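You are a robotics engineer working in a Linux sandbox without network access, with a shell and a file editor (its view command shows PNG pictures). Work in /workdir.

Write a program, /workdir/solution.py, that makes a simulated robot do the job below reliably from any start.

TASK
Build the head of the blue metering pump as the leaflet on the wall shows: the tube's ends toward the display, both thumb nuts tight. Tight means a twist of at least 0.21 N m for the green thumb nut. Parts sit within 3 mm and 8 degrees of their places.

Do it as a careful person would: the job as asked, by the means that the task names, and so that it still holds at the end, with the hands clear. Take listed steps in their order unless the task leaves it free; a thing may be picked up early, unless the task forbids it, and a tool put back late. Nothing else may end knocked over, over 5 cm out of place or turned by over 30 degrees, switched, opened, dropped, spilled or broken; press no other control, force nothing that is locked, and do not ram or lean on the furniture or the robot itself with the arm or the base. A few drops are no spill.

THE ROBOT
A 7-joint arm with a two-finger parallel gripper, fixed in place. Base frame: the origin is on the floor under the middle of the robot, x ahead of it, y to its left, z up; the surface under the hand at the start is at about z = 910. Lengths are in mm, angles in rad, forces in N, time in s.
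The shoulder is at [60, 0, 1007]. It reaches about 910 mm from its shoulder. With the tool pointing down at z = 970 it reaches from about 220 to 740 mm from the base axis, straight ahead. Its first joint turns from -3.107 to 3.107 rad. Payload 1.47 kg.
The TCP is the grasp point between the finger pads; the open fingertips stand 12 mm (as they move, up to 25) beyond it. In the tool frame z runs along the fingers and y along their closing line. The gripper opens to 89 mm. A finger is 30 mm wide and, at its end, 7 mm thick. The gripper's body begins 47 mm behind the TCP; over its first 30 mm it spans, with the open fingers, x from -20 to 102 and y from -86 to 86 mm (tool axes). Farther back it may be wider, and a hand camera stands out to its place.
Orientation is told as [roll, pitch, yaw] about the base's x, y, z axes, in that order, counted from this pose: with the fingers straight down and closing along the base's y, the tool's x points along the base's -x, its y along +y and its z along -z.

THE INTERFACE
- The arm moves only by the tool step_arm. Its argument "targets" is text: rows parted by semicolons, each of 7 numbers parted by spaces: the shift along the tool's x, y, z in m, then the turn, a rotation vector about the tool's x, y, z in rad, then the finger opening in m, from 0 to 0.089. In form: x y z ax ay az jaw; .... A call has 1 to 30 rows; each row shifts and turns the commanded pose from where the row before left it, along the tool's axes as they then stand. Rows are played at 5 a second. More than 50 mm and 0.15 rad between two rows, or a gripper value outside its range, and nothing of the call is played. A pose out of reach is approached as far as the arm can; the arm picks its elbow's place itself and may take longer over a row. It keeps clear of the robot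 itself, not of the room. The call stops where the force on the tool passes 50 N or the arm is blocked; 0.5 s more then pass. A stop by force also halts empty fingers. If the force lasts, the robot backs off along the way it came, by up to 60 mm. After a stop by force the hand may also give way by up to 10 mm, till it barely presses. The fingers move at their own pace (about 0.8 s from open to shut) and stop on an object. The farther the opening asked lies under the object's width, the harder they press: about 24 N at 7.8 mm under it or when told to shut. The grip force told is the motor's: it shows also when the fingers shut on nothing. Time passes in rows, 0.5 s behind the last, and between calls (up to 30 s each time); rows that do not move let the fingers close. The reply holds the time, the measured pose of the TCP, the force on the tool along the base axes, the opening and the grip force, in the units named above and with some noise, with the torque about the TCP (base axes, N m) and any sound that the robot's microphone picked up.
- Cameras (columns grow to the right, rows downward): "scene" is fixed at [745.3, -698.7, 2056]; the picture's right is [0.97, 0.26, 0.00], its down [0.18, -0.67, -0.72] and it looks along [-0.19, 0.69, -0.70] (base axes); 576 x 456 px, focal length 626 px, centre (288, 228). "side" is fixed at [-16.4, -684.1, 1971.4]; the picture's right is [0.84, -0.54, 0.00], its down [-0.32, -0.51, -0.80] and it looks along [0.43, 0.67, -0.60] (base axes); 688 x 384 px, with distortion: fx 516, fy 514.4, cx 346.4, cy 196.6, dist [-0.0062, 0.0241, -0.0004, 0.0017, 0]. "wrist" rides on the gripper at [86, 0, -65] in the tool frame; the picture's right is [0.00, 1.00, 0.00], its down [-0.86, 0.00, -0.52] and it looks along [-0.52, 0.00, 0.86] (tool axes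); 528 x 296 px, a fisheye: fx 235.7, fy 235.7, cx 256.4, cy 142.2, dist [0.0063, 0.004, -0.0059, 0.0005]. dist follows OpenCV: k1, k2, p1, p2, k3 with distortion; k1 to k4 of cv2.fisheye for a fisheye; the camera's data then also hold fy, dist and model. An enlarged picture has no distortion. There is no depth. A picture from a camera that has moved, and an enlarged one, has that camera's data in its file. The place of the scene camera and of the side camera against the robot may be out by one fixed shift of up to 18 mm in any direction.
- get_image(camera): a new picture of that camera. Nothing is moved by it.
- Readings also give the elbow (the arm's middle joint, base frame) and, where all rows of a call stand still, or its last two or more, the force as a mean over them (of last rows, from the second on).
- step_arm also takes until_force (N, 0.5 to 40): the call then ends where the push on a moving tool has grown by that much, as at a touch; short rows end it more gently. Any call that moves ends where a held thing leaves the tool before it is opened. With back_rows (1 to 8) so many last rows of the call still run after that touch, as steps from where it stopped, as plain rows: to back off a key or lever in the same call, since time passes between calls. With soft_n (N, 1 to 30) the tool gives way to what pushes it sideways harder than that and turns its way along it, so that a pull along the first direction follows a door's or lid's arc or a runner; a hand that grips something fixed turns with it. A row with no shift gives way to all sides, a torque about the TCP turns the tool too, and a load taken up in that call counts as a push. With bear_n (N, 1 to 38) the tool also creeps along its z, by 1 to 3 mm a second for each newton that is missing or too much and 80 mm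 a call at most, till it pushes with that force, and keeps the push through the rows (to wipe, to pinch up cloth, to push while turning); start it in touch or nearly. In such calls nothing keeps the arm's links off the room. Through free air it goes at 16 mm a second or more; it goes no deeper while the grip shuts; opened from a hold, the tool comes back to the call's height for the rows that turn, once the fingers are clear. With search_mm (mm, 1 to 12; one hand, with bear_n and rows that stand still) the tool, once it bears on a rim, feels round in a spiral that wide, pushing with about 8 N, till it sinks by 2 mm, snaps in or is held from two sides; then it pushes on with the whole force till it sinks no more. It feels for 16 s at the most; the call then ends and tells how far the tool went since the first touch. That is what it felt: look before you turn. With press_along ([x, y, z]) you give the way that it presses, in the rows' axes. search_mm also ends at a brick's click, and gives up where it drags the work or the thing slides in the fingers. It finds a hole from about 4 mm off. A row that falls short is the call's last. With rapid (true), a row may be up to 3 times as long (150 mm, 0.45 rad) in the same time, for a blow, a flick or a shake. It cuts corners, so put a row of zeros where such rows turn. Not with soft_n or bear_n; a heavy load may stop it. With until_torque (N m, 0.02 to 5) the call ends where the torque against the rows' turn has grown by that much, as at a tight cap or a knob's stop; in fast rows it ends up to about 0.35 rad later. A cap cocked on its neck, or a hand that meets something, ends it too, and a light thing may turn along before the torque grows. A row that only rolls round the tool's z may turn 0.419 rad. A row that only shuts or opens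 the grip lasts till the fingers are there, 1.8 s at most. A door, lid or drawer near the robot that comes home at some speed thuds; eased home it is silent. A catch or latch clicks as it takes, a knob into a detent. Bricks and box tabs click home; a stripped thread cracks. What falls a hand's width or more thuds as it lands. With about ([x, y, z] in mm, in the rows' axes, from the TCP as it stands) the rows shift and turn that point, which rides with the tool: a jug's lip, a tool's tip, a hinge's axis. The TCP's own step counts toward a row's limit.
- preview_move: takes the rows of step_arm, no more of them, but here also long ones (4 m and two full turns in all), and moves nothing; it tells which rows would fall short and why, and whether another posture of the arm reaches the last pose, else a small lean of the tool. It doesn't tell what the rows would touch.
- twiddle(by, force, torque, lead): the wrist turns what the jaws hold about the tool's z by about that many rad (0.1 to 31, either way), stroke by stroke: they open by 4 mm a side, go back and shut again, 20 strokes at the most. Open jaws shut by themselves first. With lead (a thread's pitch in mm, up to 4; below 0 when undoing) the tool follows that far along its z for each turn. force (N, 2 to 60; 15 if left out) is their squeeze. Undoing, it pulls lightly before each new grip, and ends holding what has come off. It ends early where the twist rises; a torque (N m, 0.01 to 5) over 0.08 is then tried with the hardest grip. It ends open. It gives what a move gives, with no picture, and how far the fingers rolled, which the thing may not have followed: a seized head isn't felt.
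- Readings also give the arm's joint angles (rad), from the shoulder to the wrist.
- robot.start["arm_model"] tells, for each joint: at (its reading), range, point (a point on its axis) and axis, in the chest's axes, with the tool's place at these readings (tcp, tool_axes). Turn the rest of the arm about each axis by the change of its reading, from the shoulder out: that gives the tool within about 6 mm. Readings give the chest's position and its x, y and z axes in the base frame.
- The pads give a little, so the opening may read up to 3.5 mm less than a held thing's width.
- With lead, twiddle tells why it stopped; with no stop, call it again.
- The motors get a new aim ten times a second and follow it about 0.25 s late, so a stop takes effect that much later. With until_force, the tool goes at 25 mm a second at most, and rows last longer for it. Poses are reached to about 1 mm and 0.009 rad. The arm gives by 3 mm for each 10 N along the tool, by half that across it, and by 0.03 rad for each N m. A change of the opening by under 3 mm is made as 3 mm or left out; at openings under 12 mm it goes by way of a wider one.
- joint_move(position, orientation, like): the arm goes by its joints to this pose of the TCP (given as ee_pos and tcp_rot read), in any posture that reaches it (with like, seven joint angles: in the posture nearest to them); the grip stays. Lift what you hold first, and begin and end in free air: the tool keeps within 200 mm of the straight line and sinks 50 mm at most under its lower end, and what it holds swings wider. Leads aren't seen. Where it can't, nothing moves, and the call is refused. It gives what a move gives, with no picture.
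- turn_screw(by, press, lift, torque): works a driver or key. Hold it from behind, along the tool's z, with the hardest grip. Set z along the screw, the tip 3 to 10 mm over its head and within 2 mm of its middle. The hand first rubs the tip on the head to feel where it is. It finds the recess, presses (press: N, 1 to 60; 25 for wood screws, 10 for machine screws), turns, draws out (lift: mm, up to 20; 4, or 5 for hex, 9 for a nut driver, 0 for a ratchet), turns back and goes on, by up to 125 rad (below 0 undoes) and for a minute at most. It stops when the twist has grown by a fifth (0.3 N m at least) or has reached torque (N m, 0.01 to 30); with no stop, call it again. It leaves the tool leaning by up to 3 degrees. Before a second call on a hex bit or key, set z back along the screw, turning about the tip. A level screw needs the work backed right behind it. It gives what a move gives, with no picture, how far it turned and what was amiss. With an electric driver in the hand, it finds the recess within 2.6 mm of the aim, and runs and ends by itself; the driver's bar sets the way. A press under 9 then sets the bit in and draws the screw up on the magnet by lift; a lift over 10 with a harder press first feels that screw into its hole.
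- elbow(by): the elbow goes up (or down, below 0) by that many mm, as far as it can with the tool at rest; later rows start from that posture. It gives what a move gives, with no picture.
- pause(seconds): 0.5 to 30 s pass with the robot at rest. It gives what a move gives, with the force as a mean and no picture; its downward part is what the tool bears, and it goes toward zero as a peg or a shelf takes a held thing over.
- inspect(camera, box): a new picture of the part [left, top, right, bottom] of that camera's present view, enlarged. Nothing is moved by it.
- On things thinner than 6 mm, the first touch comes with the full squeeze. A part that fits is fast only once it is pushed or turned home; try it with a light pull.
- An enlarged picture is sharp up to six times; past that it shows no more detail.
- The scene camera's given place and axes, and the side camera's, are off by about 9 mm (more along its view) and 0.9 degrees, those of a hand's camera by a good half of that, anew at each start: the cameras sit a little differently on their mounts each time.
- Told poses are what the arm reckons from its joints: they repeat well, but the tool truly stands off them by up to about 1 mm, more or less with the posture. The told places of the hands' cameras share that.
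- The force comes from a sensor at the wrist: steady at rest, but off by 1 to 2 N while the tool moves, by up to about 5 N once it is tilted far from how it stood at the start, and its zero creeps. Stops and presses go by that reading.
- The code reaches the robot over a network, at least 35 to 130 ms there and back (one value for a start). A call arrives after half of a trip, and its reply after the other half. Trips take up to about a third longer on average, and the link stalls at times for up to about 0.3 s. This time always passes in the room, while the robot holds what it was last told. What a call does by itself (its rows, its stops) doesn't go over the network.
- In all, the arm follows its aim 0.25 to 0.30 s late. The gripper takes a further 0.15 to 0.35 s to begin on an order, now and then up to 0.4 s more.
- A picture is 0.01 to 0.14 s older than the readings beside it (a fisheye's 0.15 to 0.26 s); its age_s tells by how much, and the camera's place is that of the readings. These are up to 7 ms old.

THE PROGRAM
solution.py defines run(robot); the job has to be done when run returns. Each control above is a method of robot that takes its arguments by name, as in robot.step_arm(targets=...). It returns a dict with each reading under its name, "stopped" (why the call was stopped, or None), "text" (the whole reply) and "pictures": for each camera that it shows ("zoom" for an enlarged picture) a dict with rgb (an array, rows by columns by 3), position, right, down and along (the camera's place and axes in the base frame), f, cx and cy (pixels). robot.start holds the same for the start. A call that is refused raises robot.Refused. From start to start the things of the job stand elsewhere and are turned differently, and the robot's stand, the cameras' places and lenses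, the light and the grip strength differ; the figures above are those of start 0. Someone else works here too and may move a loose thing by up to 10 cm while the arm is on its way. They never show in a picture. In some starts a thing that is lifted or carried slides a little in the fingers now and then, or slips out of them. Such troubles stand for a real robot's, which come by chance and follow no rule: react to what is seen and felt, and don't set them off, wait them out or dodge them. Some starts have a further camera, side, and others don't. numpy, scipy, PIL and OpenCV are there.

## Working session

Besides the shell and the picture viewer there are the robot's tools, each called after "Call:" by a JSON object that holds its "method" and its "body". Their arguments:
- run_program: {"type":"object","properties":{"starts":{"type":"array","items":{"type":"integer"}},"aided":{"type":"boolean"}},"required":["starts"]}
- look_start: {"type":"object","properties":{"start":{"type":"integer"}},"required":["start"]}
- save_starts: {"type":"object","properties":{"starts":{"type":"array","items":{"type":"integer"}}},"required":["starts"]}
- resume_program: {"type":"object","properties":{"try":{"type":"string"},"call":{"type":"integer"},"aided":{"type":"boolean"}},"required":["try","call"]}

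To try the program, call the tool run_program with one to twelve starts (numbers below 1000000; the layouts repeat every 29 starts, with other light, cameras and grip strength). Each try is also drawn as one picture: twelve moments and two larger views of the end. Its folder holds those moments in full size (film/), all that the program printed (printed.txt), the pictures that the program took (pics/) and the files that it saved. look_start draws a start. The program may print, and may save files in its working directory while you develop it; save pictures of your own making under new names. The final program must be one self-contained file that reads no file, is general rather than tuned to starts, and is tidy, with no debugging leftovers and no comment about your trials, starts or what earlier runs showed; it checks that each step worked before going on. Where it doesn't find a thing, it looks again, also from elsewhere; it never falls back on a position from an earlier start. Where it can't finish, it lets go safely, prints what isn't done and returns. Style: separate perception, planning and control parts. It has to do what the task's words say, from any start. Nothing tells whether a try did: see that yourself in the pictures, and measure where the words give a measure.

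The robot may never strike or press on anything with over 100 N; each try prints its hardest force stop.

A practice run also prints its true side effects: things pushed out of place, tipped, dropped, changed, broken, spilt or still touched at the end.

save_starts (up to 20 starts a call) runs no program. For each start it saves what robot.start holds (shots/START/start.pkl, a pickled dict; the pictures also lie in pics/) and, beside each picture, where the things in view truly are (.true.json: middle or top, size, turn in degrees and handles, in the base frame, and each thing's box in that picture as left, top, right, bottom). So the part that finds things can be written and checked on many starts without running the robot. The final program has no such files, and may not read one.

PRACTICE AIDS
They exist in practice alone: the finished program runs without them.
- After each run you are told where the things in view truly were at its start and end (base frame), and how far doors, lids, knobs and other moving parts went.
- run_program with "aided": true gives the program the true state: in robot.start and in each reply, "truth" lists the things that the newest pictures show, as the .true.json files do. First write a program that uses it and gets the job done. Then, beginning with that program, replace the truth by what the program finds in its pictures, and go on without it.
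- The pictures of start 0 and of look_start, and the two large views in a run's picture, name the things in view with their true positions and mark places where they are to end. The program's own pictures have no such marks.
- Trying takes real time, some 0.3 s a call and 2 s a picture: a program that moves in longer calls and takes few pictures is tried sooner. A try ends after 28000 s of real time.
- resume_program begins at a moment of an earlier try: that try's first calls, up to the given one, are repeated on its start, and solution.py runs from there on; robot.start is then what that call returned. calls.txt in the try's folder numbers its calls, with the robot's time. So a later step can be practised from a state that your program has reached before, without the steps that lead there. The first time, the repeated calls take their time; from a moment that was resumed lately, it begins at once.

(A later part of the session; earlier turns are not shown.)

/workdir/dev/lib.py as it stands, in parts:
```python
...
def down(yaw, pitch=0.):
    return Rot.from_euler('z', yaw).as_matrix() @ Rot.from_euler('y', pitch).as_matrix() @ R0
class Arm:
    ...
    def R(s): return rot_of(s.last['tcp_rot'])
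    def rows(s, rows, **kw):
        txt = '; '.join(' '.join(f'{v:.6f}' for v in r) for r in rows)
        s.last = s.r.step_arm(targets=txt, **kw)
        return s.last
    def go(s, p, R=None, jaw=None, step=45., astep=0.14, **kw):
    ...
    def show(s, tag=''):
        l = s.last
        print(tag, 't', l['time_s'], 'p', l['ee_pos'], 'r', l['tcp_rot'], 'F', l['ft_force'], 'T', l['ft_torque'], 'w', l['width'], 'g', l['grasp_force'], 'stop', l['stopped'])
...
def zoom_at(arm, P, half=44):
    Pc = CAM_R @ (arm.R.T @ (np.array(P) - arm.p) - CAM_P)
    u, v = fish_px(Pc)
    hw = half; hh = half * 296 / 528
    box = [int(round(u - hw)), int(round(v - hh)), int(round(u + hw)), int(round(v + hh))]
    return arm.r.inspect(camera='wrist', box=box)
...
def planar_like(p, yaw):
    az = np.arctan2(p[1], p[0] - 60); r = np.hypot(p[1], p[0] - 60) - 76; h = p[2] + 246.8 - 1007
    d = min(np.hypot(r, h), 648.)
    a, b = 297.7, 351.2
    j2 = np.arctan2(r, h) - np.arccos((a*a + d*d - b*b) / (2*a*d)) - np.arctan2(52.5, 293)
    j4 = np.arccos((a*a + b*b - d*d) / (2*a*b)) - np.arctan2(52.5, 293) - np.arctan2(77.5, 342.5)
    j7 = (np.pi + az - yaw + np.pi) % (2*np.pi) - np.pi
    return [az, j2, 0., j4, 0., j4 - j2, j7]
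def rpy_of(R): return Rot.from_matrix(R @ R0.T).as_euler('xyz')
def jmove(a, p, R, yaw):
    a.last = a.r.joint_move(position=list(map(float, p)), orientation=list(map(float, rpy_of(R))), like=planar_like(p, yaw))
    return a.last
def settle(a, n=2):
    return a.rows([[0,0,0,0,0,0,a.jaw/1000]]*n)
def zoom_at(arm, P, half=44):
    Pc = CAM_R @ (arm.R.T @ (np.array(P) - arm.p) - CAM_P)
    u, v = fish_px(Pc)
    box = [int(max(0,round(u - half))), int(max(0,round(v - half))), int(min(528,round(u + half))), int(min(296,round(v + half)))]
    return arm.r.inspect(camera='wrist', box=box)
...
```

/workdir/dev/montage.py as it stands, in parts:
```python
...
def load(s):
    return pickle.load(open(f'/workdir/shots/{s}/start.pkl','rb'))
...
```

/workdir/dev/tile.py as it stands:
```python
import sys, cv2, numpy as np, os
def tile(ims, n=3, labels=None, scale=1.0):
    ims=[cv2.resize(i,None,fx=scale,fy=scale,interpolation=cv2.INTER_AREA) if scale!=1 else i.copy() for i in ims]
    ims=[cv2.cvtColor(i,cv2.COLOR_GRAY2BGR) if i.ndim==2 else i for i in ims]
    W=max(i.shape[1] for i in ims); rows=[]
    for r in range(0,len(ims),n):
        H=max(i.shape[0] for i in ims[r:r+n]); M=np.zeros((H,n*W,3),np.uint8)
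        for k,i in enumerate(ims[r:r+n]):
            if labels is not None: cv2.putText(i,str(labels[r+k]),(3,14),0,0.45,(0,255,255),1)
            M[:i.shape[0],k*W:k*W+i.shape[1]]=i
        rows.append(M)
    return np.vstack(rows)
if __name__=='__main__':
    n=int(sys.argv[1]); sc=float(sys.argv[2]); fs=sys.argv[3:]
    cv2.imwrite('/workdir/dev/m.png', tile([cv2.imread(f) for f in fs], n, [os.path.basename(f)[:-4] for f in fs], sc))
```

Call:
{"method": "run_program", "body": {"starts": [0]}}

```text
start 0: the program ran to its end; ended at 97 s after 107 calls; force stops 0; side effects: none; picture: runs/004_start0/film.png
truly, at the start (base frame, mm): yellow pump rotor middle [412.0, 350.0, 924.0], turned 43.0 degrees; pump roller middle [457.0, 104.0, 919.0], turned -21.0 degrees; pump roller middle [312.0, 78.0, 919.0], turned -62.0 degrees; pump roller middle [274.0, 333.0, 919.0], turned 169.0 degrees; pump roller middle [547.0, 19.0, 919.0], turned 140.0 degrees; red tube cassette middle [458.0, 492.0, 925.0], turned 81.0 degrees; clear pump cover middle [635.0, 305.0, 931.0], turned -92.0 degrees; green thumb nut middle [368.0, 218.0, 918.0], turned -67.0 degrees; green thumb nut middle [390.0, 138.0, 918.0], turned -67.0 degrees; dirty beaker middle [580.0, -90.0, 946.0], turned -30.0 degrees
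truly, at the end (base frame, mm): yellow pump rotor middle [412.0, 350.0, 924.0], turned 43.0 degrees; pump roller middle [457.0, 104.0, 919.0], turned -21.0 degrees; pump roller middle [312.0, 78.0, 919.0], turned -62.0 degrees; pump roller middle [274.0, 333.0, 919.0], turned 169.0 degrees; pump roller middle [547.0, 19.0, 919.0], turned 140.0 degrees; red tube cassette middle [458.0, 492.0, 925.0], turned 81.0 degrees; clear pump cover middle [635.0, 305.0, 931.0], turned -92.0 degrees; green thumb nut middle [368.0, 218.0, 918.0], turned -67.0 degrees; green thumb nut middle [390.0, 138.0, 918.0], turned -67.0 degrees; metering pump middle [515.0, 220.0, 971.0], turned -90.0 degrees; top wide drawer middle [472.0, 225.0, 752.0], slid to 0.0 (shut 0.0, open 420.0); cover rest middle [635.0, 305.0, 919.0], turned -92.0 degrees; dirty beaker middle [580.0, -90.0, 946.0], turned -30.0 degrees; medium measuring cylinder middle [750.0, 180.0, 1010.0], turned -90.0 degrees; kitchen scale tare button middle [714.0, 365.0, 929.0], slid to -0.0 (shut 0.0, open 2.0)
truly, parts that move: kitchen scale tare button slides from 0 (shut) to 2 (open) mm: -0 at the start, -0 to -0 on the way, -0 at the end; top wide drawer slides from 0 (shut) to 420 (open) mm: 0 at the start, 0 to 0 on the way, 0 at the end
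34] [0.796 0.082 0.    1.521 0.    1.439 2.337]
 t 58.3 p [411.0, 340.0, 1040.0] r [-0.003, 0.004, -1.677] F [-0.1, 0.0, 0.2] T [-0.01, -0.01, -0.01] w 88.7 g 0.0 stop None
    [0.735, 0.031, 0.033, 1.794, 0.003, 1.316, -0.698] [ 0.769  0.031  0.     1.347  0.     1.316 -0.695]
 t 60.2 p [410.6, 339.9, 1079.2] r [-0.003, 0.004, -1.677] F [0.1, -0.2, 0.0] T [0.02, 0.01, -0.02] w 88.7 g 0.0 stop None
    [0.731, 0.033, 0.037, 1.681, 0.003, 1.428, -0.698] [ 0.77   0.033  0.     1.461  0.     1.428 -0.695]
 t 67.4 p [451.1, 468.1, 1080.3] r [0.002, 0.0, 1.301] F [0.0, -0.2, 0.3] T [0.02, 0.0, -0.02] w 88.7 g 0.0 stop None
    [1.189, 0.593, -0.562, 0.967, 0.305, 1.653, 2.573] [0.875 0.542 0.    2.168 0.    1.626 2.715]
 t 69.2 p [451.1, 468.1, 1080.3] r [0.002, 0.0, 1.301] F [-0.1, -0.2, 0.3] T [0.02, -0.01, -0.02] w 88.7 g 0.0 stop None
    [1.189, 0.593, -0.562, 0.967, 0.305, 1.653, 2.573] [0.875 0.542 0.    2.168 0.    1.626 2.715]
 t 73.0 p [442.3, 472.1, 1079.9] r [0.002, 0.0, 0.902] F [0.1, 0.0, 0.1] T [-0.01, 0.01, -0.01] w 88.7 g 0.1 stop None
    [1.328, 0.637, -0.806, 0.981, 0.447, 1.677, 2.92] [0.89  0.527 0.    2.143 0.    1.616 3.13 ]
 t 74.8 p [442.3, 472.1, 1080.0] r [0.002, 0.0, 0.902] F [0.3, 0.0, 0.4] T [-0.01, 0.04, -0.02] w 88.7 g 0.0 stop None
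    [1.328, 0.637, -0.806, 0.981, 0.447, 1.677, 2.92] [0.89  0.527 0.    2.143 0.    1.616 3.13 ]
 t 79.1 p [621.6, 283.5, 1060.4] r [0.0, -0.002, 1.002] F [0.2, -0.2, 0.0] T [0.03, 0.03, -0.01] w 88.7 g 0.0 stop None
    [0.707, 0.665, -0.473, 0.888, 0.288, 1.642, 2.485] [0.467 0.628 0.    2.247 0.    1.619 2.607]
 t 80.9 p [621.4, 284.1, 1080.0] r [0.0, -0.002, 1.002] F [0.0, -0.4, -0.1] T [0.05, 0.01, -0.01] w 88.7 g 0.0 stop None
    [0.667, 0.712, -0.463, 0.744, 0.3, 1.733, 2.498] [0.468 0.679 0.    2.39  0.    1.711 2.608]
 t 89.5 p [613.1, 316.9, 1060.4] r [-0.002, 0.0, -0.483] F [-0.3, -0.3, 0.0] T [0.04, -0.04, -0.01] w 88.7 g 0.0 stop None
    [0.478, 0.693, 0.093, 0.789, -0.059, 1.663, -2.115] [ 0.52   0.691  0.     2.352  0.     1.66  -2.138]
 t 91.2 p [612.8, 316.7, 1079.8] r [-0.002, 0.0, -0.483] F [0.1, -0.1, 0.1] T [0.01, 0.01, -0.01] w 88.7 g 0.1 stop None
    [0.489, 0.775, 0.091, 0.59, -0.066, 1.78, -2.119] [ 0.52   0.768  0.     2.543  0.     1.775 -2.138]
 t 96.5 p [376.0, 212.6, 990.1] r [0.0, 0.0, -0.477] F [-0.1, -0.3, 0.2] T [0.05, -0.01, -0.02] w 88.7 g 0.0 stop None
    [0.855, -0.321, -0.236, 2.292, -0.082, 1.164, -2.002] [ 0.592 -0.313  0.     0.849  0.     1.162 -2.072]
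```

```bash
cd /workdir; head -42 runs/004_start0/printed.txt | cut -c1-170; ls runs/004_start0/pics/*.png | xargs -n1 basename | tr '\n' ' '; P=runs/004_start0/pics; python3 dev/tile.py 3 1 $(ls $P/*zoom.png | sed -n '11p;13p;15p;16p;17p;18p;20p;22p;26p')
```

```text
time_s: 3.2
ee_pos: [499.8, 220.4, 1149.9]
tcp_rot: [0.003, 0.002, -3.142]
ft_force: [-0.3, -0.1, 0.1]
ft_torque: [0.02, -0.04, -0.01]
width: 88.7
grasp_force: 0.1
joint angles: [0.428, 0.096, 0.042, 1.4, -0.007, 1.644, 0.468]
elbow: [132.1, 34.9, 1294.0]
chest position: [-0.2, 0.1, 1007.0]
chest axes: [[1.0, 0.0001, 0.0], [-0.0001, 1.0, 0.0], [0.0, 0.0, 1.0]]
 t 4.0 p [499.8, 220.1, 1150.0] r [0.002, 0.002, 3.14] F [-0.1, -0.5, 0.1] T [0.07, -0.01, -0.01] w 88.7 g 0.1 stop None
 t 4.8 p [499.9, 220.1, 1150.0] r [0.002, 0.003, 3.14] F [-0.1, -0.1, 0.3] T [0.02, -0.02, -0.01] w 88.7 g 0.2 stop None
 t 5.5 p [499.9, 220.1, 1150.0] r [0.002, 0.002, 3.14] F [0.0, -0.2, 0.1] T [0.02, 0.0, -0.01] w 88.7 g 0.0 stop None
step 0.2 t 6.2 p [499.9, 220.1, 1150.0] r [0.002, 0.002, 3.14] F [-0.3, 0.1, 0.0] T [-0.02, -0.04, -0.01] w 88.7 g 0.1 stop None
step 0.2 t 7.0 p [499.9, 220.1, 1150.0] r [0.002, 0.002, 3.14] F [-0.1, -0.2, 0.1] T [0.04, -0.02, -0.01] w 88.7 g 0.1 stop None
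step 0.2 t 7.7 p [499.9, 220.0, 1150.0] r [0.002, 0.002, 3.14] F [0.0, -0.2, 0.0] T [0.03, 0.01, -0.01] w 88.7 g 0.0 stop None
step -0.2 t 8.5 p [499.9, 220.1, 1150.0] r [0.002, 0.002, 3.14] F [-0.2, -0.2, 0.2] T [0.03, -0.02, -0.01] w 88.7 g 0.1 stop None
step -0.2 t 9.2 p [499.9, 220.1, 1150.0] r [0.002, 0.002, 3.14] F [-0.1, -0.2, 0.1] T [0.03, 0.0, -0.01] w 88.7 g 0.1 stop None
step 1 t 10.0 p [501.0, 220.3, 1149.9] r [0.002, 0.002, 3.14] F [-0.2, -0.1, 0.3] T [0.01, -0.03, -0.01] w 88.7 g 0.1 stop None
step -1 t 10.7 p [500.0, 220.1, 1149.9] r [0.002, 0.003, 3.14] F [-0.2, -0.5, 0.1] T [0.07, -0.03, -0.01] w 88.7 g 0.0 stop None
 t 12.6 p [519.9, 220.4, 1090.3] r [0.002, -0.002, 3.142] F [0.2, 0.0, 0.0] T [0.01, 0.03, -0.02] w 88.7 g 0.0 stop None
    [0.414, 0.117, 0.037, 1.546, -0.005, 1.48, 0.452] [0.447 0.115 0.    1.591 0.    1.477 0.446]
 t 16.6 p [520.4, 220.2, 1090.2] r [0.002, -0.005, 1.576] F [0.1, -0.2, 0.3] T [0.03, 0.02, -0.01] w 88.7 g 0.0 stop None
    [0.464, 0.115, -0.023, 1.55, 0.009, 1.477, 2.007] [0.446 0.116 0.    1.593 0.    1.477 2.012]
 t 19.2 p [519.5, 219.5, 1090.3] r [-0.002, 0.0, 0.999] F [-0.1, 0.0, 0.1] T [-0.01, 0.0, -0.02] w 88.7 g 0.0 stop None
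    [0.487, 0.112, -0.044, 1.555, 0.003, 1.475, 2.587] [0.446 0.112 0.    1.588 0.    1.476 2.588]
 t 24.4 p [519.1, 219.9, 1090.0] r [-0.002, 0.0, -0.257] F [0.2, 0.0, 0.0] T [-0.01, 0.03, -0.02] w 88.7 g 0.0 stop None
    [1.201, 1.41, -2.346, 1.433, 1.48, 2.354, 3.063] [ 0.447  0.111  0.     1.586  0.     1.475 -2.438]
 t 26.4 p [520.5, 219.7, 1089.8] r [-0.002, 0.0, -0.1] F [-0.1, 0.0, 0.3] T [0.0, -0.01, -0.01] w 88.7 g 0.2 stop None
    [1.206, 1.4, -2.332, 1.429, 1.468, 2.342, 2.908] [ 0.445  0.115  0.     1.591  0.     1.475 -2.596]
 t 28.5 p [516.7, 197.3, 1101.0] r [-0.002, 0.0, -0.319] F [-0.3, 0.2, 0.1] T [-0.03, -0.04, -0.01] w 88.7 g 0.1 stop None
    [1.093, 1.464, -2.466, 1.44, 1.56, 2.47, 3.056] [ 0.408  0.075  0.     1.573  0.     1.498 -2.415]
 t 30.2 p [516.7, 197.3, 1101.0] r [-0.002, 0.0, -0.319] F [0.1, 0.1, 0.3] T [-0.02, 0.02, -0.01] w 88.7 g 0.1 stop None
 t 32.6 p [516.7, 197.3, 1101.0] r [-0.002, 0.0, -0.319] F [0.2, 0.0, 0.2] T [0.0, 0.02, -0.01] w 60.0 g 0.1 stop None
 t 35.0 p [516.7, 197.3, 1101.0] r [-0.002, 0.0, -0.319] F [-0.2, 0.2, 0.2] T [-0.03, -0.03, -0.01] w 40.0 g 0.1 stop None
 t 37.4 p [516.7, 197.3, 1101.0] r [-0.002, 0.0, -0.319] F [-0.3, 0.1, 0.2] T [-0.02, -0.04, -0.01] w 20.0 g 0.1 stop None
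 t 39.6 p [516.7, 197.3, 1101.0] r [-0.002, 0.0, -0.319] F [-0.3, 0.1, 0.2] T [-0.01, -0.03, -0.01] w 0.0 g 19.6 stop None
 t 43.1 p [516.7, 197.3, 1101.0] r [-0.002, 0.0, -0.319] F [-0.2, 0.1, 0.2] T [-0.02, -0.04, -0.01] w 88.7 g 0.2 stop None
    [1.093, 1.464, -2.466, 1.44, 1.56, 2.47, 3.056] [ 0.408  0.075  0.     1.573  0.     1.498 -2.415]
 t 49.6 p [410.9, 358.9, 1040.2] r [0.005, 0.007, 1.6] F [0.1, -0.1, 0.3] T [0.0, 0.02, -0.01] w 88.7 g 0.0 stop None
    [0.878, 0.084, -0.086, 1.73, 0.005, 1.337, 2.334] [0.797 0.077 0.    1.402 0.    1.325 2.338]
000_scene.png 000_side.png 000_wrist.png 016_zoom.png 017_zoom.png 021_zoom.png 022_zoom.png 025_zoom.png 026_zoom.png 030_zoom.png 031_zoom.png 034_zoom.png 035_zoom.png 041_zoom.png 042_wrist.png 045_zoom.png 046_wrist.png 050_zoom.png 051_wrist.png 054_zoom.png 055_wrist.png 059_zoom.png 060_wrist.png 069_zoom.png 077_zoom.png 085_zoom.png 086_zoom.png 094_zoom.png 095_zoom.png 103_zoom.png 104_zoom.png 112_zoom.png 113_zoom.png 121_zoom.png 
```

View /workdir/dev/m.png

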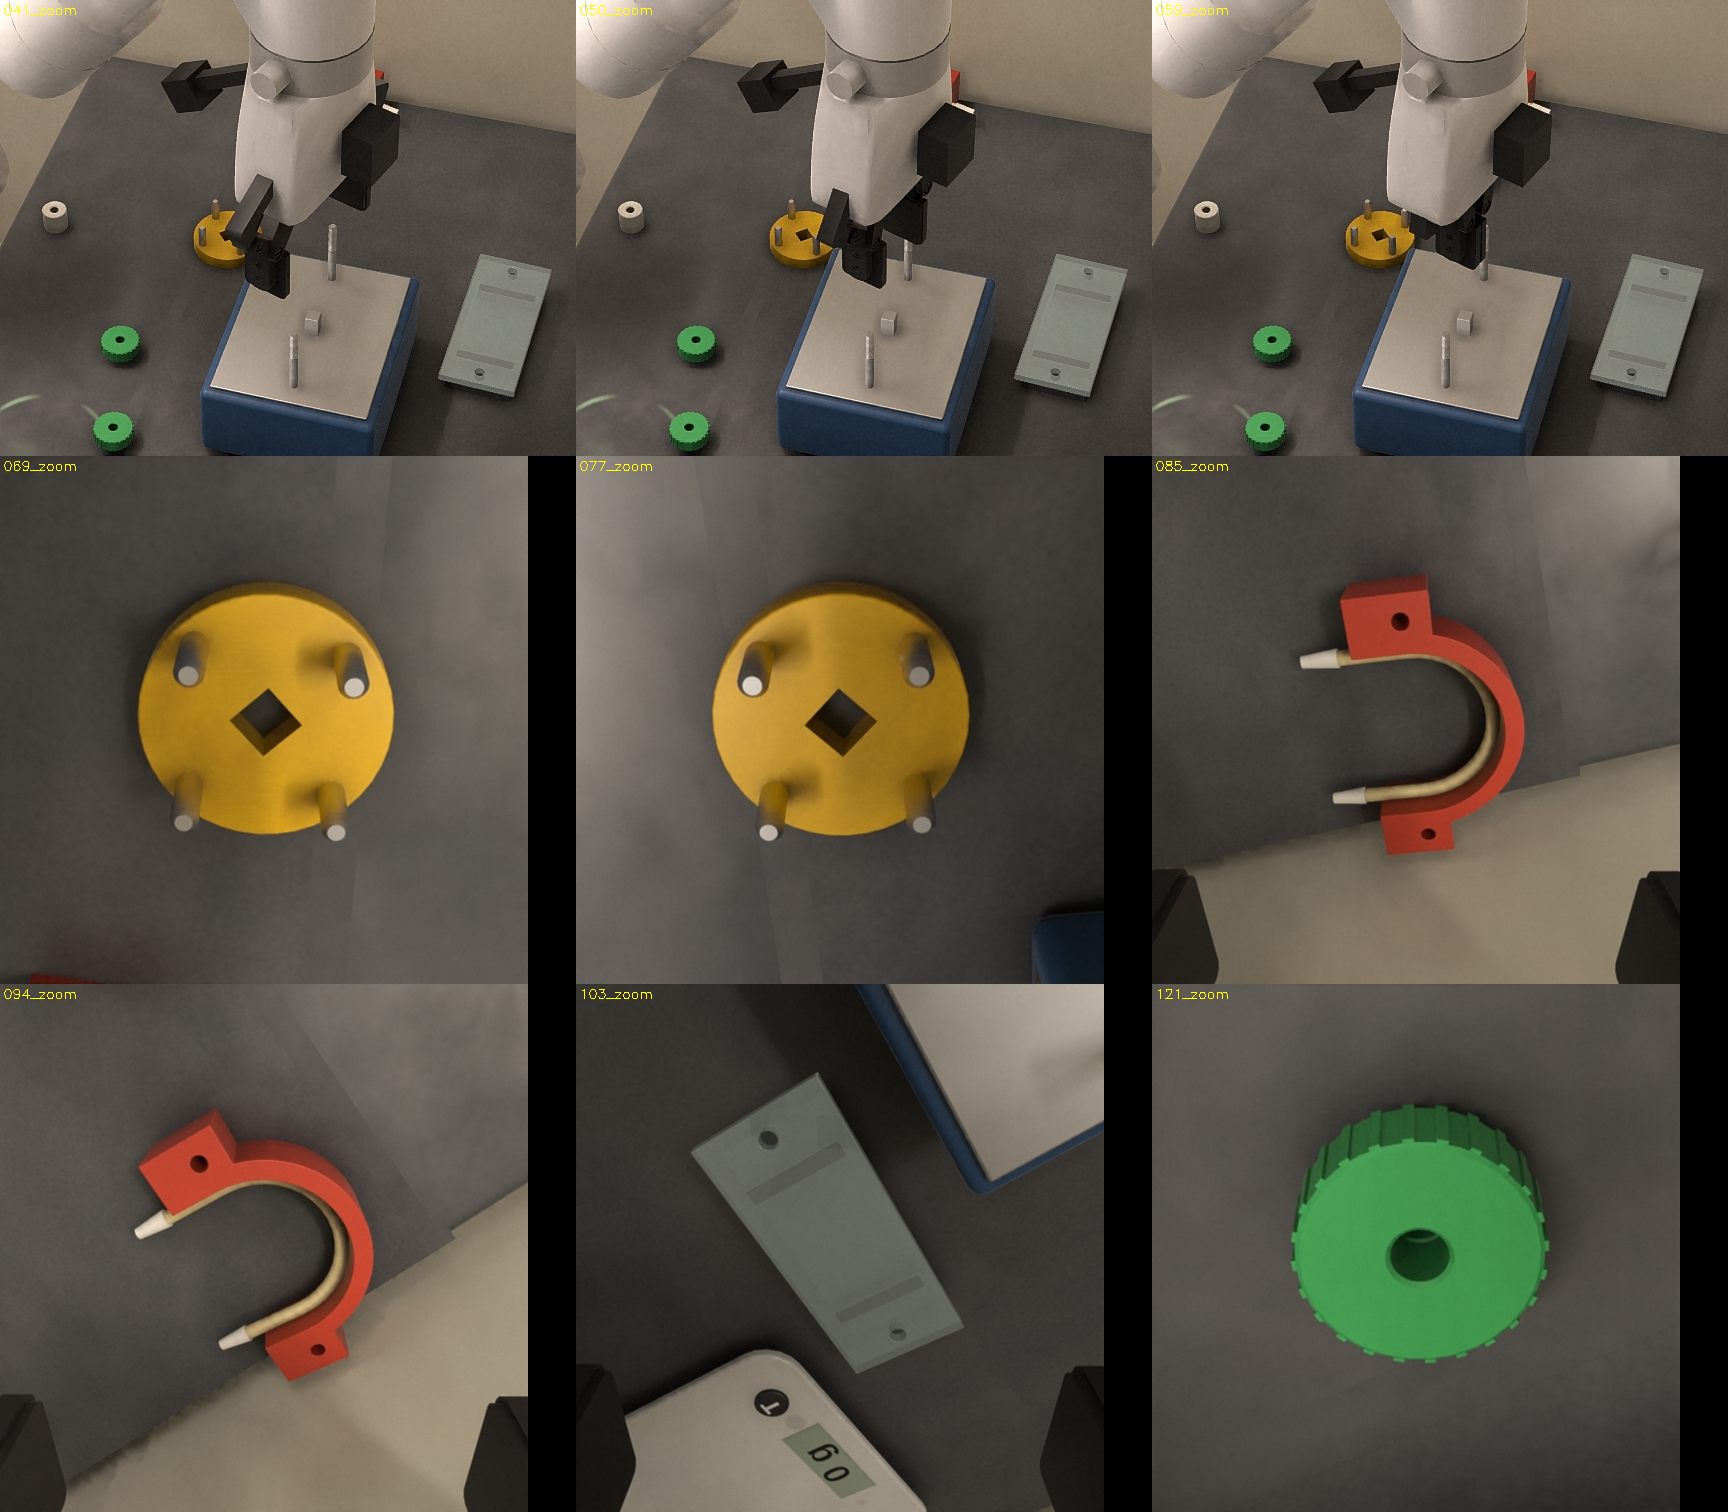

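```bash
cd /workdir; P=runs/004_start0/pics; python3 dev/tile.py 3 1 $P/{016,021,025,017,086,113}_zoom.png; python3 - <<'EOF'
import pickle, numpy as np
from scipy.spatial.transform import Rotation as Rot
np.set_printoptions(precision=4, suppress=True, linewidth=200)
for s in range(0,15,2):
    d=pickle.load(open(f'/workdir/shots/{s}/start.pkl','rb'))
    c=d['pictures']['wrist']; R=np.array(d['arm_model']['tool_axes']).T
    R2=Rot.from_euler('xyz',d['tcp_rot']).as_matrix()@np.diag([-1,1,-1.])
    print(s, R2.T@(c['position']-d['ee_pos']), R2.T@c['right'], R2.T@c['along'], '|', R.T@c['right'], R.T@c['along'])
EOF
```

```text
0 [ 86.1   0.3 -64.2] [-0.0006  1.     -0.0014] [-0.5168  0.0008  0.8562] | [-0.0012  1.     -0.0013] [-0.5165  0.0004  0.8564]
2 [ 86.3994   0.3728 -64.4   ] [-0.0019  1.      0.    ] [-0.5176 -0.001   0.8556] | [-0.0006  1.      0.0001] [-0.5174 -0.0004  0.8557]
4 [ 86.2714  -0.3713 -64.3735] [0.0005 1.     0.0017] [-0.5149 -0.0012  0.8572] | [-0.0002  1.      0.0006] [-0.5157 -0.0006  0.8567]
6 [ 86.6   0.  -64.3] [-0.0007  1.     -0.0003] [-0.516  -0.0001  0.8566] | [-0.0011  1.     -0.0004] [-0.5163 -0.0002  0.8564]
8 [ 86.7  -0.3 -64.4] [-0.0005  1.     -0.0021] [-0.5157  0.0016  0.8568] | [-0.0008  1.     -0.0016] [-0.516   0.001   0.8566]
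10 [ 86.3982  -0.844  -64.4018] [ 0.0015  1.     -0.0004] [-0.519   0.0012  0.8548] | [ 0.0002  1.     -0.0009] [-0.5189  0.001   0.8549]
12 [ 86.7002  -0.1016 -64.0999] [-0.0002  1.      0.0006] [-0.5173 -0.0007  0.8558] | [-0.0013  1.      0.0011] [-0.517  -0.0017  0.856 ]
14 [ 86.6  -0.3 -64. ] [-0.0001  1.     -0.0004] [-0.5177  0.0003  0.8556] | [ 0.0003  1.     -0.0005] [-0.5173  0.0006  0.8559]
```

View /workdir/dev/m.png

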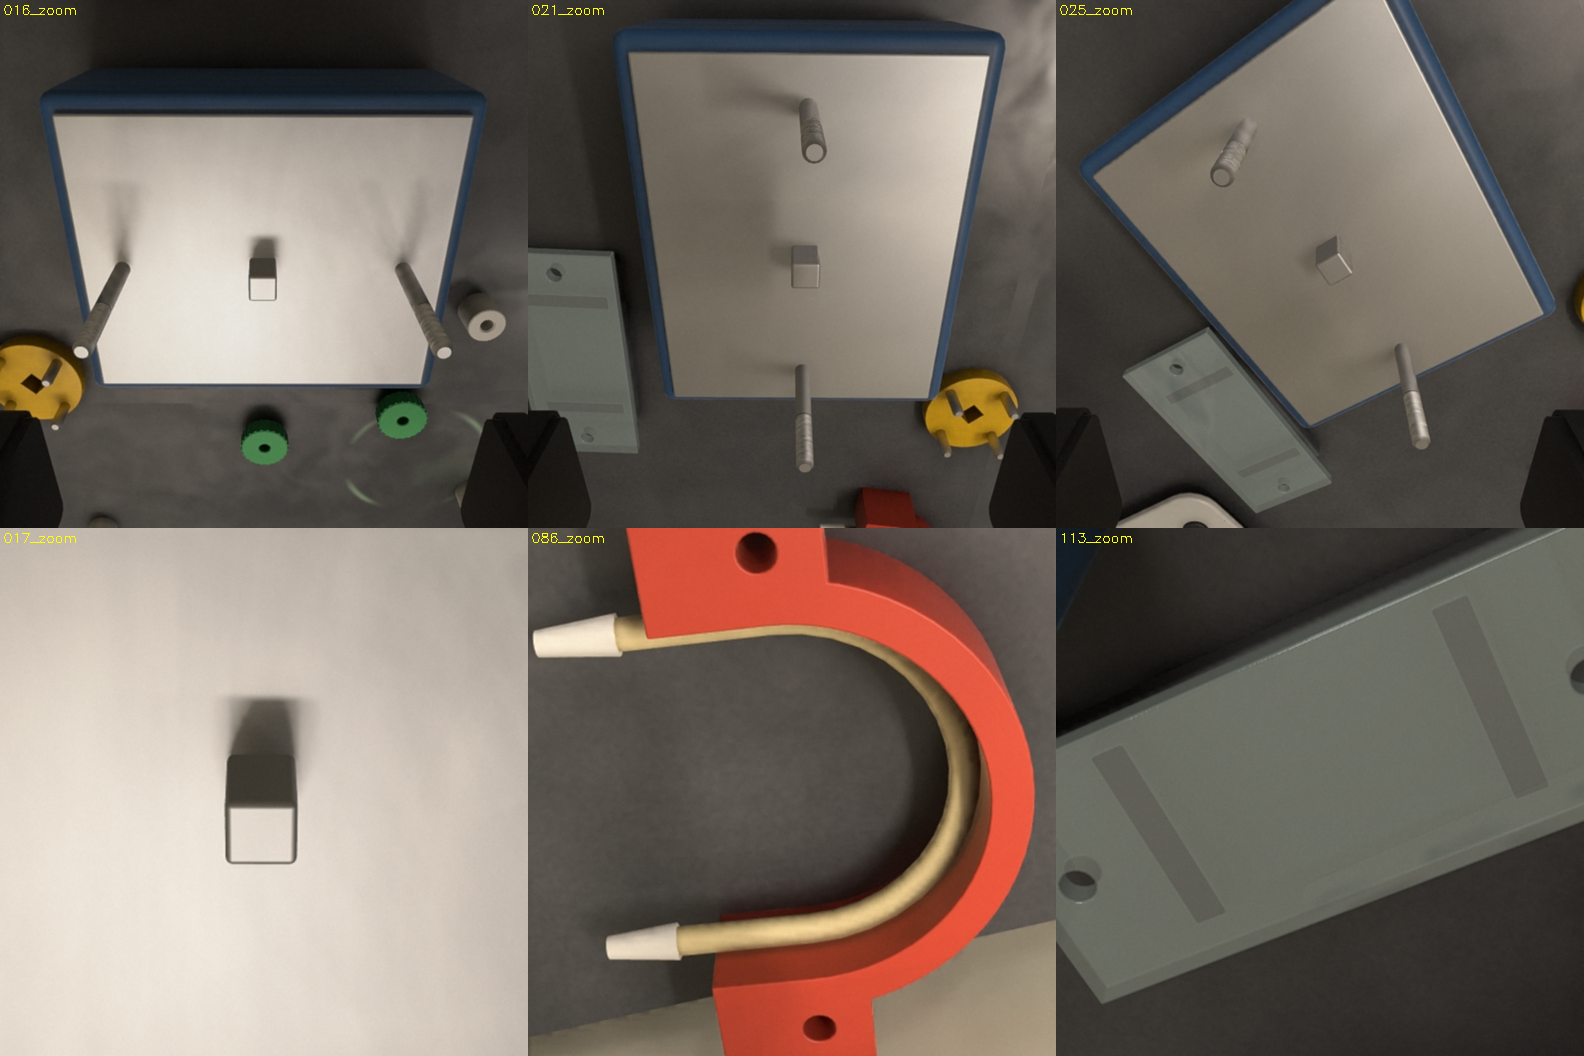

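```bash
cd /workdir; cat > dev/vis.py <<'EOF'
import numpy as np, cv2, json, glob, os
from scipy.spatial.transform import Rotation as Rot
from scipy.optimize import least_squares
from scipy import ndimage
np.set_printoptions(precision=3, suppress=True, linewidth=200)
def loadpic(f):
    f=f[:-4] if f.endswith('.png') else f
    d={k:(np.array(v) if isinstance(v,list) else v) for k,v in json.load(open(f+'.json')).items()}
    d['rgb']=cv2.imread(f+'.png')[...,::-1].copy(); return d
HALF=0.5
class V:
    def __init__(s,pic):
        s.rgb=pic['rgb']; A=np.array([pic['right'],pic['down'],pic['along']],float).T
        u,_,vt=np.linalg.svd(A); s.A=u@vt; s.c=np.array(pic['position'],float)
        s.f=pic['f']; s.pp=np.array([pic['cx'],pic['cy']])-HALF; s.k=pic['dist'] if pic.get('model')=='fisheye' else None
    def pose(s,m): return s.c+s.A@m[:3], s.A@Rot.from_rotvec(m[3:6]).as_matrix()
    def project(s,P,m):
        c,A=s.pose(m); q=(np.atleast_2d(P)-c)@A
        if s.k is None: return s.pp+s.f*q[:,:2]/q[:,2:]
        r=np.maximum(np.hypot(q[:,0],q[:,1]),1e-9); t=np.arctan2(r,q[:,2]); t2=t*t
        td=t*(1+t2*(s.k[0]+t2*(s.k[1]+t2*(s.k[2]+t2*s.k[3]))))
        return s.pp+s.f*q[:,:2]*(td/r)[:,None]
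    def plane(s,uv,z,m):
        c,A=s.pose(m); d=np.c_[(np.atleast_2d(uv)-s.pp)/s.f,np.ones(len(np.atleast_2d(uv)))]@A.T
        return c+d*((z-c[2])/d[:,2])[:,None]
    def ortho(s,centre,z,half,res,m,yaw=0.):
        n=int(2*half/res); g=(np.arange(n)+0.5)*res-half
        a,b=np.meshgrid(g,-g); cs,sn=np.cos(yaw),np.sin(yaw)
        P=np.c_[centre[0]+cs*a.ravel()-sn*b.ravel(),centre[1]+sn*a.ravel()+cs*b.ravel(),np.full(n*n,z)]
        uv=s.project(P,m).astype(np.float32).reshape(n,n,2)
        return cv2.remap(s.rgb,uv[...,0],uv[...,1],cv2.INTER_CUBIC)
def seg(a,b,n,trim=0.08):
    a,b=np.array(a,float),np.array(b,float); t=np.linspace(trim,1-trim,n)[:,None]
    return np.c_[a+(b-a)*t,np.tile((b-a)/np.linalg.norm(b-a),(n,1))]
def arc(c,r,n,a0=0,a1=2*np.pi):
    t=a0+(a1-a0)*(np.arange(n)+.5)/n; sg=np.sign(a1-a0)
    return np.c_[c[0]+r*np.cos(t),c[1]+r*np.sin(t),np.full(n,c[2]),-sg*np.sin(t),sg*np.cos(t),np.zeros(n)]
def poly(pts,z,n): return np.vstack([seg([*pts[i],z],[*pts[(i+1)%len(pts)],z],n) for i in range(len(pts))])
def rect(a,b,z,n,c=(0,0)): return poly([(c[0]-a,c[1]-b),(c[0]+a,c[1]-b),(c[0]+a,c[1]+b),(c[0]-a,c[1]+b)],z,n)
def place(E,x,y,z,yaw):
    R=Rot.from_euler('z',yaw).as_matrix(); return np.c_[E[:,:3]@R.T+[x,y,z],E[:,3:]@R.T]
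def edges(v,img,E,m,reach,sign=1):
    uv=v.project(E[:,:3],m); t=v.project(E[:,:3]+0.1*E[:,3:],m)-uv; t/=np.linalg.norm(t,axis=1)[:,None]
    n=np.c_[-t[:,1],t[:,0]]
    s=np.arange(-reach-2,reach+2.01,0.5)
    prof=0
    for o in (-1,0,1):
        q=uv[:,None]+n[:,None]*s[None,:,None]+o*t[:,None]
        prof=prof+ndimage.map_coordinates(img,[q[...,1],q[...,0]],order=1,cval=np.nan)/3
    g=-ndimage.gaussian_filter1d(prof,1.6,axis=1,order=1)[:,3:-3]*2; s=s[3:-3]
    g=np.nan_to_num(np.abs(g) if sign==0 else g*sign)
    i=np.clip(np.argmax(g,1),1,len(s)-2); r=np.arange(len(i)); a,b,c=g[r,i-1],g[r,i],g[r,i+1]
    off=s[i]+0.5*np.clip(0.5*(a-c)/np.minimum(a-2*b+c,-1e-9),-1,1)
    return uv+n*off[:,None],n,b
EOF
cat > dev/geo1.py <<'EOF'
from vis import *
from tile import tile
P='/workdir/runs/004_start0/pics/'
def ch(v,w): return v.rgb.astype(np.float32)@np.array(w,np.float32)
views={n:V(loadpic(P+n+'_zoom')) for n in '016 021 025 030 034 069 077 085 094 103 112 121 017 022 026 031 035 086 095 104 113'.split()}
# mount, pump x y yaw, a, b, z
x=np.r_[np.zeros(6),515,220,0,57.5,70,982.]
names=['016','021','025','030','034']
def model(x): return place(rect(x[9],x[10],0,30),x[6],x[7],x[11],x[8])
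for reach in (25,10,4,3):
    obs=[edges(views[n],ch(views[n],[1,0,-.4]),model(x),x[:6],reach) for n in names]
    def res(x):
        E=model(x)
        return np.concatenate([(((views[n].project(E[:,:3],x[:6])-q)*nn).sum(1))*(s>4) for n,(q,nn,s) in zip(names,obs)]+[x[:3]/50,x[3:6]/0.1,[(x[11]-982)/5]])
    r=least_squares(res,x,loss='soft_l1',f_scale=0.5); x=r.x; print(x, np.median(np.abs(r.fun)))
print(r.fun[:600].reshape(5,4,30).mean(2))
np.save('/workdir/dev/m0.npy',x[:6])
EOF
cd dev; python3 geo1.py; python3 - <<'EOF'
import sys,re; sys.path.insert(0,'/workdir/dev')
from vis import *
P='/workdir/runs/004_start0/pics/'
for n,p,r in [('016',[519.9, 220.4, 1090.3],[0.002, -0.002, 3.142]),('021',[520.4, 220.2, 1090.2],[0.002, -0.005, 1.576]),('025',[519.5, 219.5, 1090.3],[-0.002, 0.0, 0.999]),('030',[519.1, 219.9, 1090.0],[-0.002, 0.0, -0.257]),('077',[411.0, 340.0, 1040.0],[-0.003, 0.004, -1.677]),('085',[451.1, 468.1, 1080.3],[0.002, 0.0, 1.301]),('112',[613.1, 316.9, 1060.4],[-0.002, 0.0, -0.483]),('121',[376.0, 212.6, 990.1],[0.0, 0.0, -0.477])]:
    v=V(loadpic(P+n+'_zoom')); R=Rot.from_euler('xyz',r).as_matrix()@np.diag([-1,1,-1.])
    print(n,R.T@(v.c-p), (R.T@v.A)[:,0]*1000,(R.T@v.A)[:,2]*1000)
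EOF
```

```text
[-10.802   0.782  20.895   0.004   0.075  -0.135 515.641 220.008   0.151  48.689  60.071 978.184] 0.32580778433654856
[ -9.729   0.415  21.155   0.004   0.068  -0.123 515.64  220.061   0.138  48.664  60.022 977.874] 0.33674929957361427
[ -9.914   0.4    21.164   0.004   0.069  -0.125 515.64  220.053   0.14   48.687  60.051 977.784] 0.3289423765277609
[-10.216   0.379  21.057   0.004   0.071  -0.129 515.636 220.039   0.144  48.764  60.145 977.612] 0.32534366795247616
[[ 0.345  0.743  0.857  0.598]
 [-0.347 -0.436 -0.026  0.155]
 [-0.096 -0.31  -0.337 -0.327]
 [-0.443 -0.164  0.029  0.017]
 [ 0.513  0.243 -0.464 -0.089]]
016 [ 86.472  -0.237 -64.074] [ -1.488 999.999   0.681] [-517.587   -1.353  855.63 ]
021 [ 86.082  -0.122 -64.332] [ -1.198 999.999  -0.579] [-518.173   -0.126  855.276]
025 [ 85.794  -0.042 -64.3  ] [ -1.323 999.999  -0.873] [-517.666    0.062  855.583]
030 [ 86.059   0.001 -64.2  ] [ -1.381 999.998  -1.354] [-516.29     0.447  856.414]
077 [ 86.691   0.248 -64.155] [  -0.343 1000.       0.901] [-516.516   -0.949  856.277]
085 [ 86.005   0.104 -64.   ] [ -1.001 999.999   0.297] [-518.494   -0.773  855.081]
112 [ 86.516   0.344 -64.201] [ -0.799 999.998  -1.601] [-516.185    0.959  856.476]
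121 [ 85.97    0.596 -63.9  ] [  -0.777 1000.      -0.44 ] [-516.675   -0.025  856.181]
```

```bash
cd /workdir/dev; cat > geo2.py <<'EOF'
from vis import *
import vis
from tile import tile
P='/workdir/runs/004_start0/pics/'
def ch(v,w): return v.rgb.astype(np.float32)@np.array(w,np.float32)
views={n:V(loadpic(P+n+'_zoom')) for n in '016 021 025 030 034 069 077 085 094 103 112 121 017 022 026 031 035 086 095 104 113'.split()}
P3='/workdir/runs/003_start0/pics/'
for n in ('019','023','006','010'): views['a'+n]=V(loadpic(P3+n+'_zoom'))
par=dict(m0=0,m1=0,m2=0,m3=0,m4=0,m5=0,px=515,py=220,pw=0,a=56,b=69,pz=982,nx=368,ny=218,nr=13.5,rx=312,ry=78,rr=9.5,ox=412,oy=350,oz=920,cx=635,cy=305,cw=np.radians(-92))
K=list(par); x=np.array([par[k] for k in K],float); x0=x.copy()
def models(x):
    p=dict(zip(K,x))
    plate=place(rect(p['a'],p['b'],0,30),p['px'],p['py'],p['pz'],p['pw'])
    out=[(n,[1,0,-.4],plate) for n in ['016','021','025','030','034','a006','a010']]
    out+=[('a019',[-1,1,0],arc([p['nx'],p['ny'],926],p['nr'],60)),('a023',[0,1,0],arc([p['rx'],p['ry'],928],p['rr'],60))]
    out+=[(n,[1,0,-1],arc([p['ox'],p['oy'],p['oz']],27,60)) for n in ('069','077')]
    out+=[(n,[0,1,0],place(rect(64,28,0,20),p['cx'],p['cy'],932,p['cw'])) for n in ('103','112')]
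    return out
for reach in (40,20,10,4,3):
    obs=[edges(views[n],ch(views[n],w),E,x[:6],reach) for n,w,E in models(x)]
    def res(x):
        d=x-x0
        return np.concatenate([(((views[n].project(E[:,:3],x[:6])-q)*nn).sum(1))*(s>2)*500/views[n].f for (n,w,E),(q,nn,s) in zip(models(x),obs)]+[x[:3]/50,x[3:6]/0.1,3*d[[K.index(k) for k in 'px py nx ny rx ry ox oy cx cy'.split()]],[d[K.index('pw')]*1000]])
    r=least_squares(res,x,loss='soft_l1',f_scale=0.5); x=r.x
print({k:round(v,4) for k,v in zip(K,x.tolist())}, np.median(np.abs(r.fun)))
m=x[:6]; np.save('m0.npy',m)
def O(n,c,z,half,res,yaw=0):
    im=views[n].ortho(c,z,half,res,m,yaw)[...,::-1].copy(); N=im.shape[0]
    for k in range(-int(half//10),int(half//10)+1):
        u=int(round(N/2+k*10/res)); 
        for j in range(-int(half//10),int(half//10)+1): cv2.drawMarker(im,(u,int(round(N/2+j*10/res))),(255,255,0),0,5,1)
    return im
cv2.imwrite('m.png',tile([O('069',(412,350),938,33,.1,np.radians(43)),O('085',(458,492),940,66,.2,np.radians(81)),O('112',(635,305),934,66,.2,np.radians(-92)),O('016',(515,220),1032,66,.2)],2))
EOF
python3 geo2.py
```

```text
{'m0': 1.9277, 'm1': 1.7876, 'm2': -3.1365, 'm3': 0.0048, 'm4': -0.0112, 'm5': 0.0049, 'px': 515.0437, 'py': 220.7446, 'pw': -0.0122, 'a': 55.5922, 'b': 68.6056, 'pz': 976.5528, 'nx': 368.1471, 'ny': 218.4959, 'nr': 13.9941, 'rx': 311.0763, 'ry': 78.992, 'rr': 9.3327, 'ox': 412.2668, 'oy': 350.8535, 'oz': 917.8064, 'cx': 634.4795, 'cy': 305.2681, 'cw': -1.625} 0.34209362934649273
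```

View /workdir/dev/m.png

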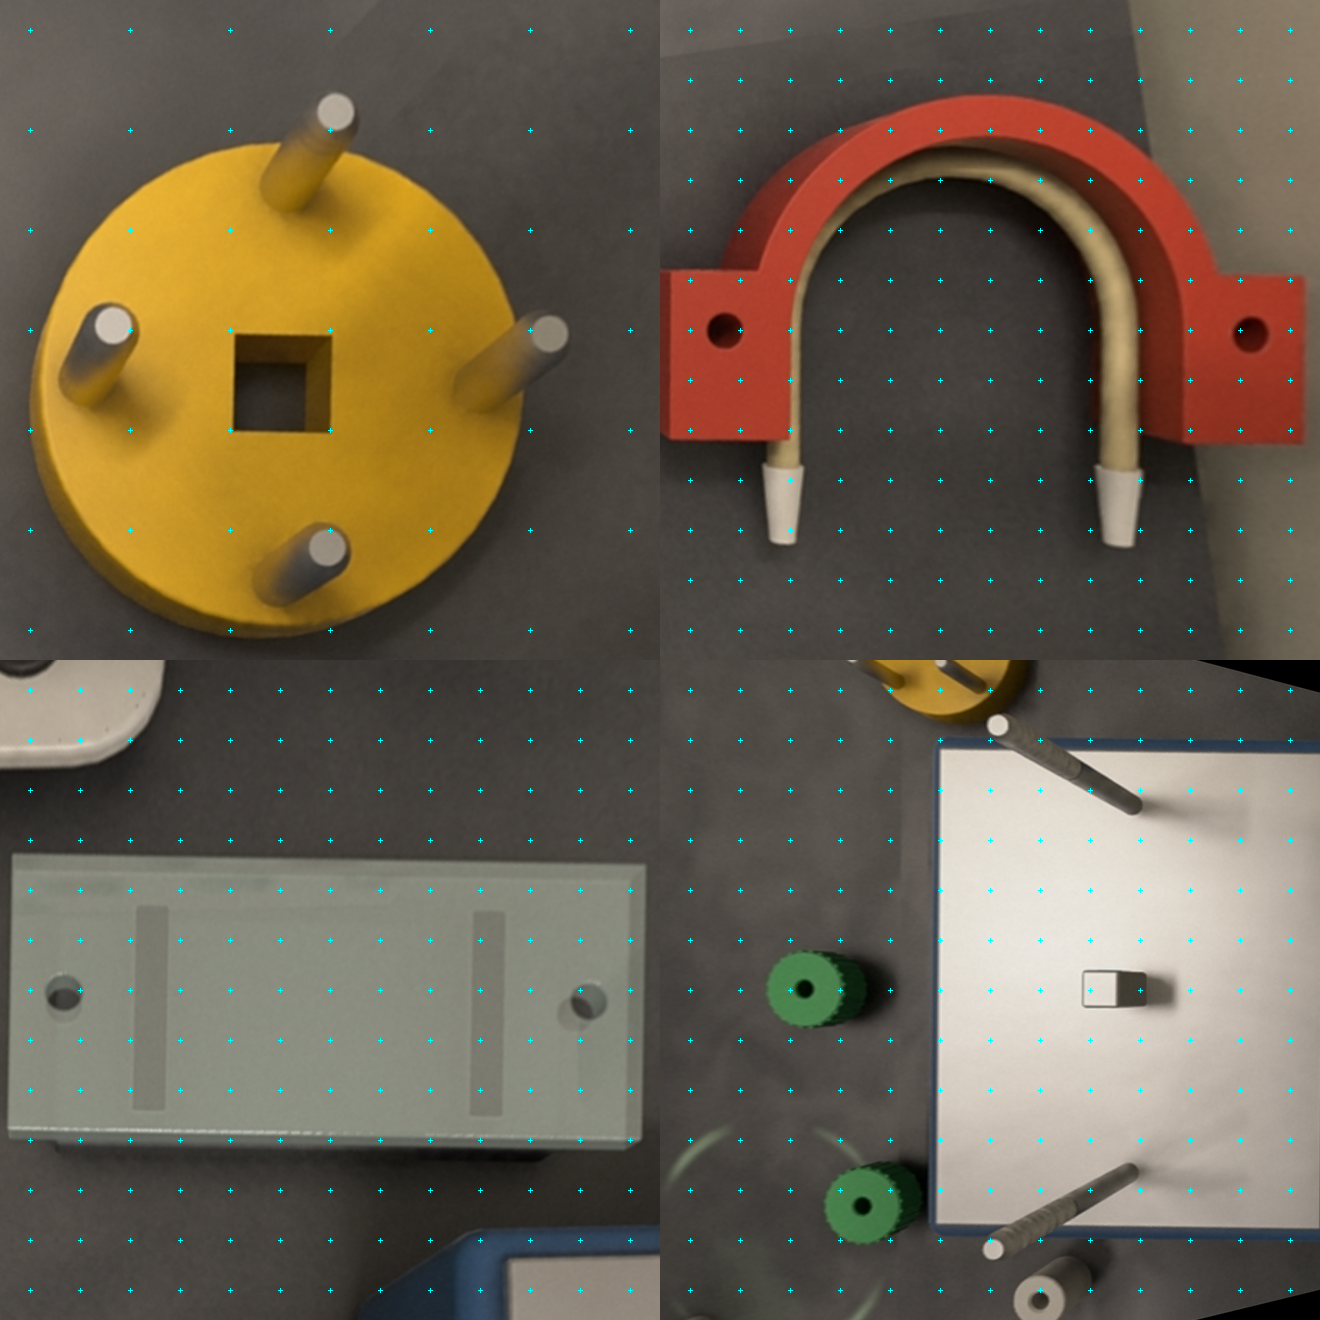

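```bash
cd /workdir; sed -i 's/j4 = np.arccos((a\*a + b\*b - d\*d) \/ (2\*a\*b)) - np.arctan2(52.5, 293) - np.arctan2(77.5, 342.5)/j4 = np.pi - np.arccos((a*a + b*b - d*d) \/ (2*a*b)) + np.arctan2(52.5, 293) + np.arctan2(77.5, 342.5); j2_ = j2/; s/0., j4 - j2, j7\]/0., np.pi - j4 - j2, j7]/' dev/lib.py
cat > dev/e3.py <<'EOF'
def run(robot):
    a = Arm(robot); pi=np.pi
    C = np.array({0:[515,220], 7:[515,270], 10:[465,170]}[{372:0,248:7,287:10}[round(a.p[0])]], float)
    def G(p, yaw, pitch=0):
        R = down(yaw, pitch)
        y0 = rpy_of(a.R)[2] % (2*pi)
        if abs(yaw-y0) > 2.5: a.go(a.p, down((yaw+y0)/2))
        a.go(p, R); settle(a,3)
    jmove(a, [C[0], C[1], 1150], down(pi), pi); settle(a)
    for yaw, dx, dy, z, pitch in [(pi,0,0,1090,0),(pi-1.57,0,0,1090,0),(pi+1.57,0,0,1090,0),(pi+2.9,0,0,1090,0),(pi,0,60,1090,0),(pi,0,-60,1090,0),(pi,-50,0,1090,0),(pi,-50,0,1190,0),(pi,0,0,1075,0),(pi,20,0,1090,-0.4),(pi,-40,0,1090,0.4),(pi-1.57,0,0,1075,0),(pi+1.57,0,0,1075,0)]:
        G([C[0]+dx, C[1]+dy, z], yaw, pitch); a.show(); print(a.last['joint angles'], np.array(planar_like(a.p,yaw)))
        zoom_at(a, [*C,980], 105)
    G([*C,1075], pi)
    zoom_at(a, [*C,985], 44); zoom_at(a, [*C,985], 70); robot.get_image(camera='wrist')
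    zoom_at(a, [C[0]+8,C[1]+53,1025], 44); zoom_at(a, [C[0]+8,C[1]-53,1025], 44)
    if C[0]==515 and C[1]==220:
        p0=a.p
        for i in range(8):
            a.rows([[0.0002,0,0,0,0,0,0.089]]); print('0.2 step', a.p-p0)
        for i in range(6):
            a.rows([[0,0.0004,0,0,0,0,0.089]]); print('0.4 step', a.p-p0)
        for i in range(10):
            d=np.array([0.2,0,-3*(-1)**i])/1000
            a.rows([[*d,0,0,0,0.089]]); print('0.2+z', a.p-p0, a.last['tcp_rot'])
        settle(a); p0=a.p
        for i in range(8):
            a.rows([[0,0,0.002,0,0,0,0.089]]*2); print('down 4', a.p-p0, a.last['tcp_rot'])
        robot.pause(seconds=3); settle(a); print('later', a.p-p0, a.last['tcp_rot'])
        for i in range(6):
            a.rows([[0,0,0,0,0,0.002,0.089]]); print('turn', a.p-p0, a.last['tcp_rot'])
EOF
cat dev/lib.py dev/e3.py > solution.py
```

```text
(no output)
```

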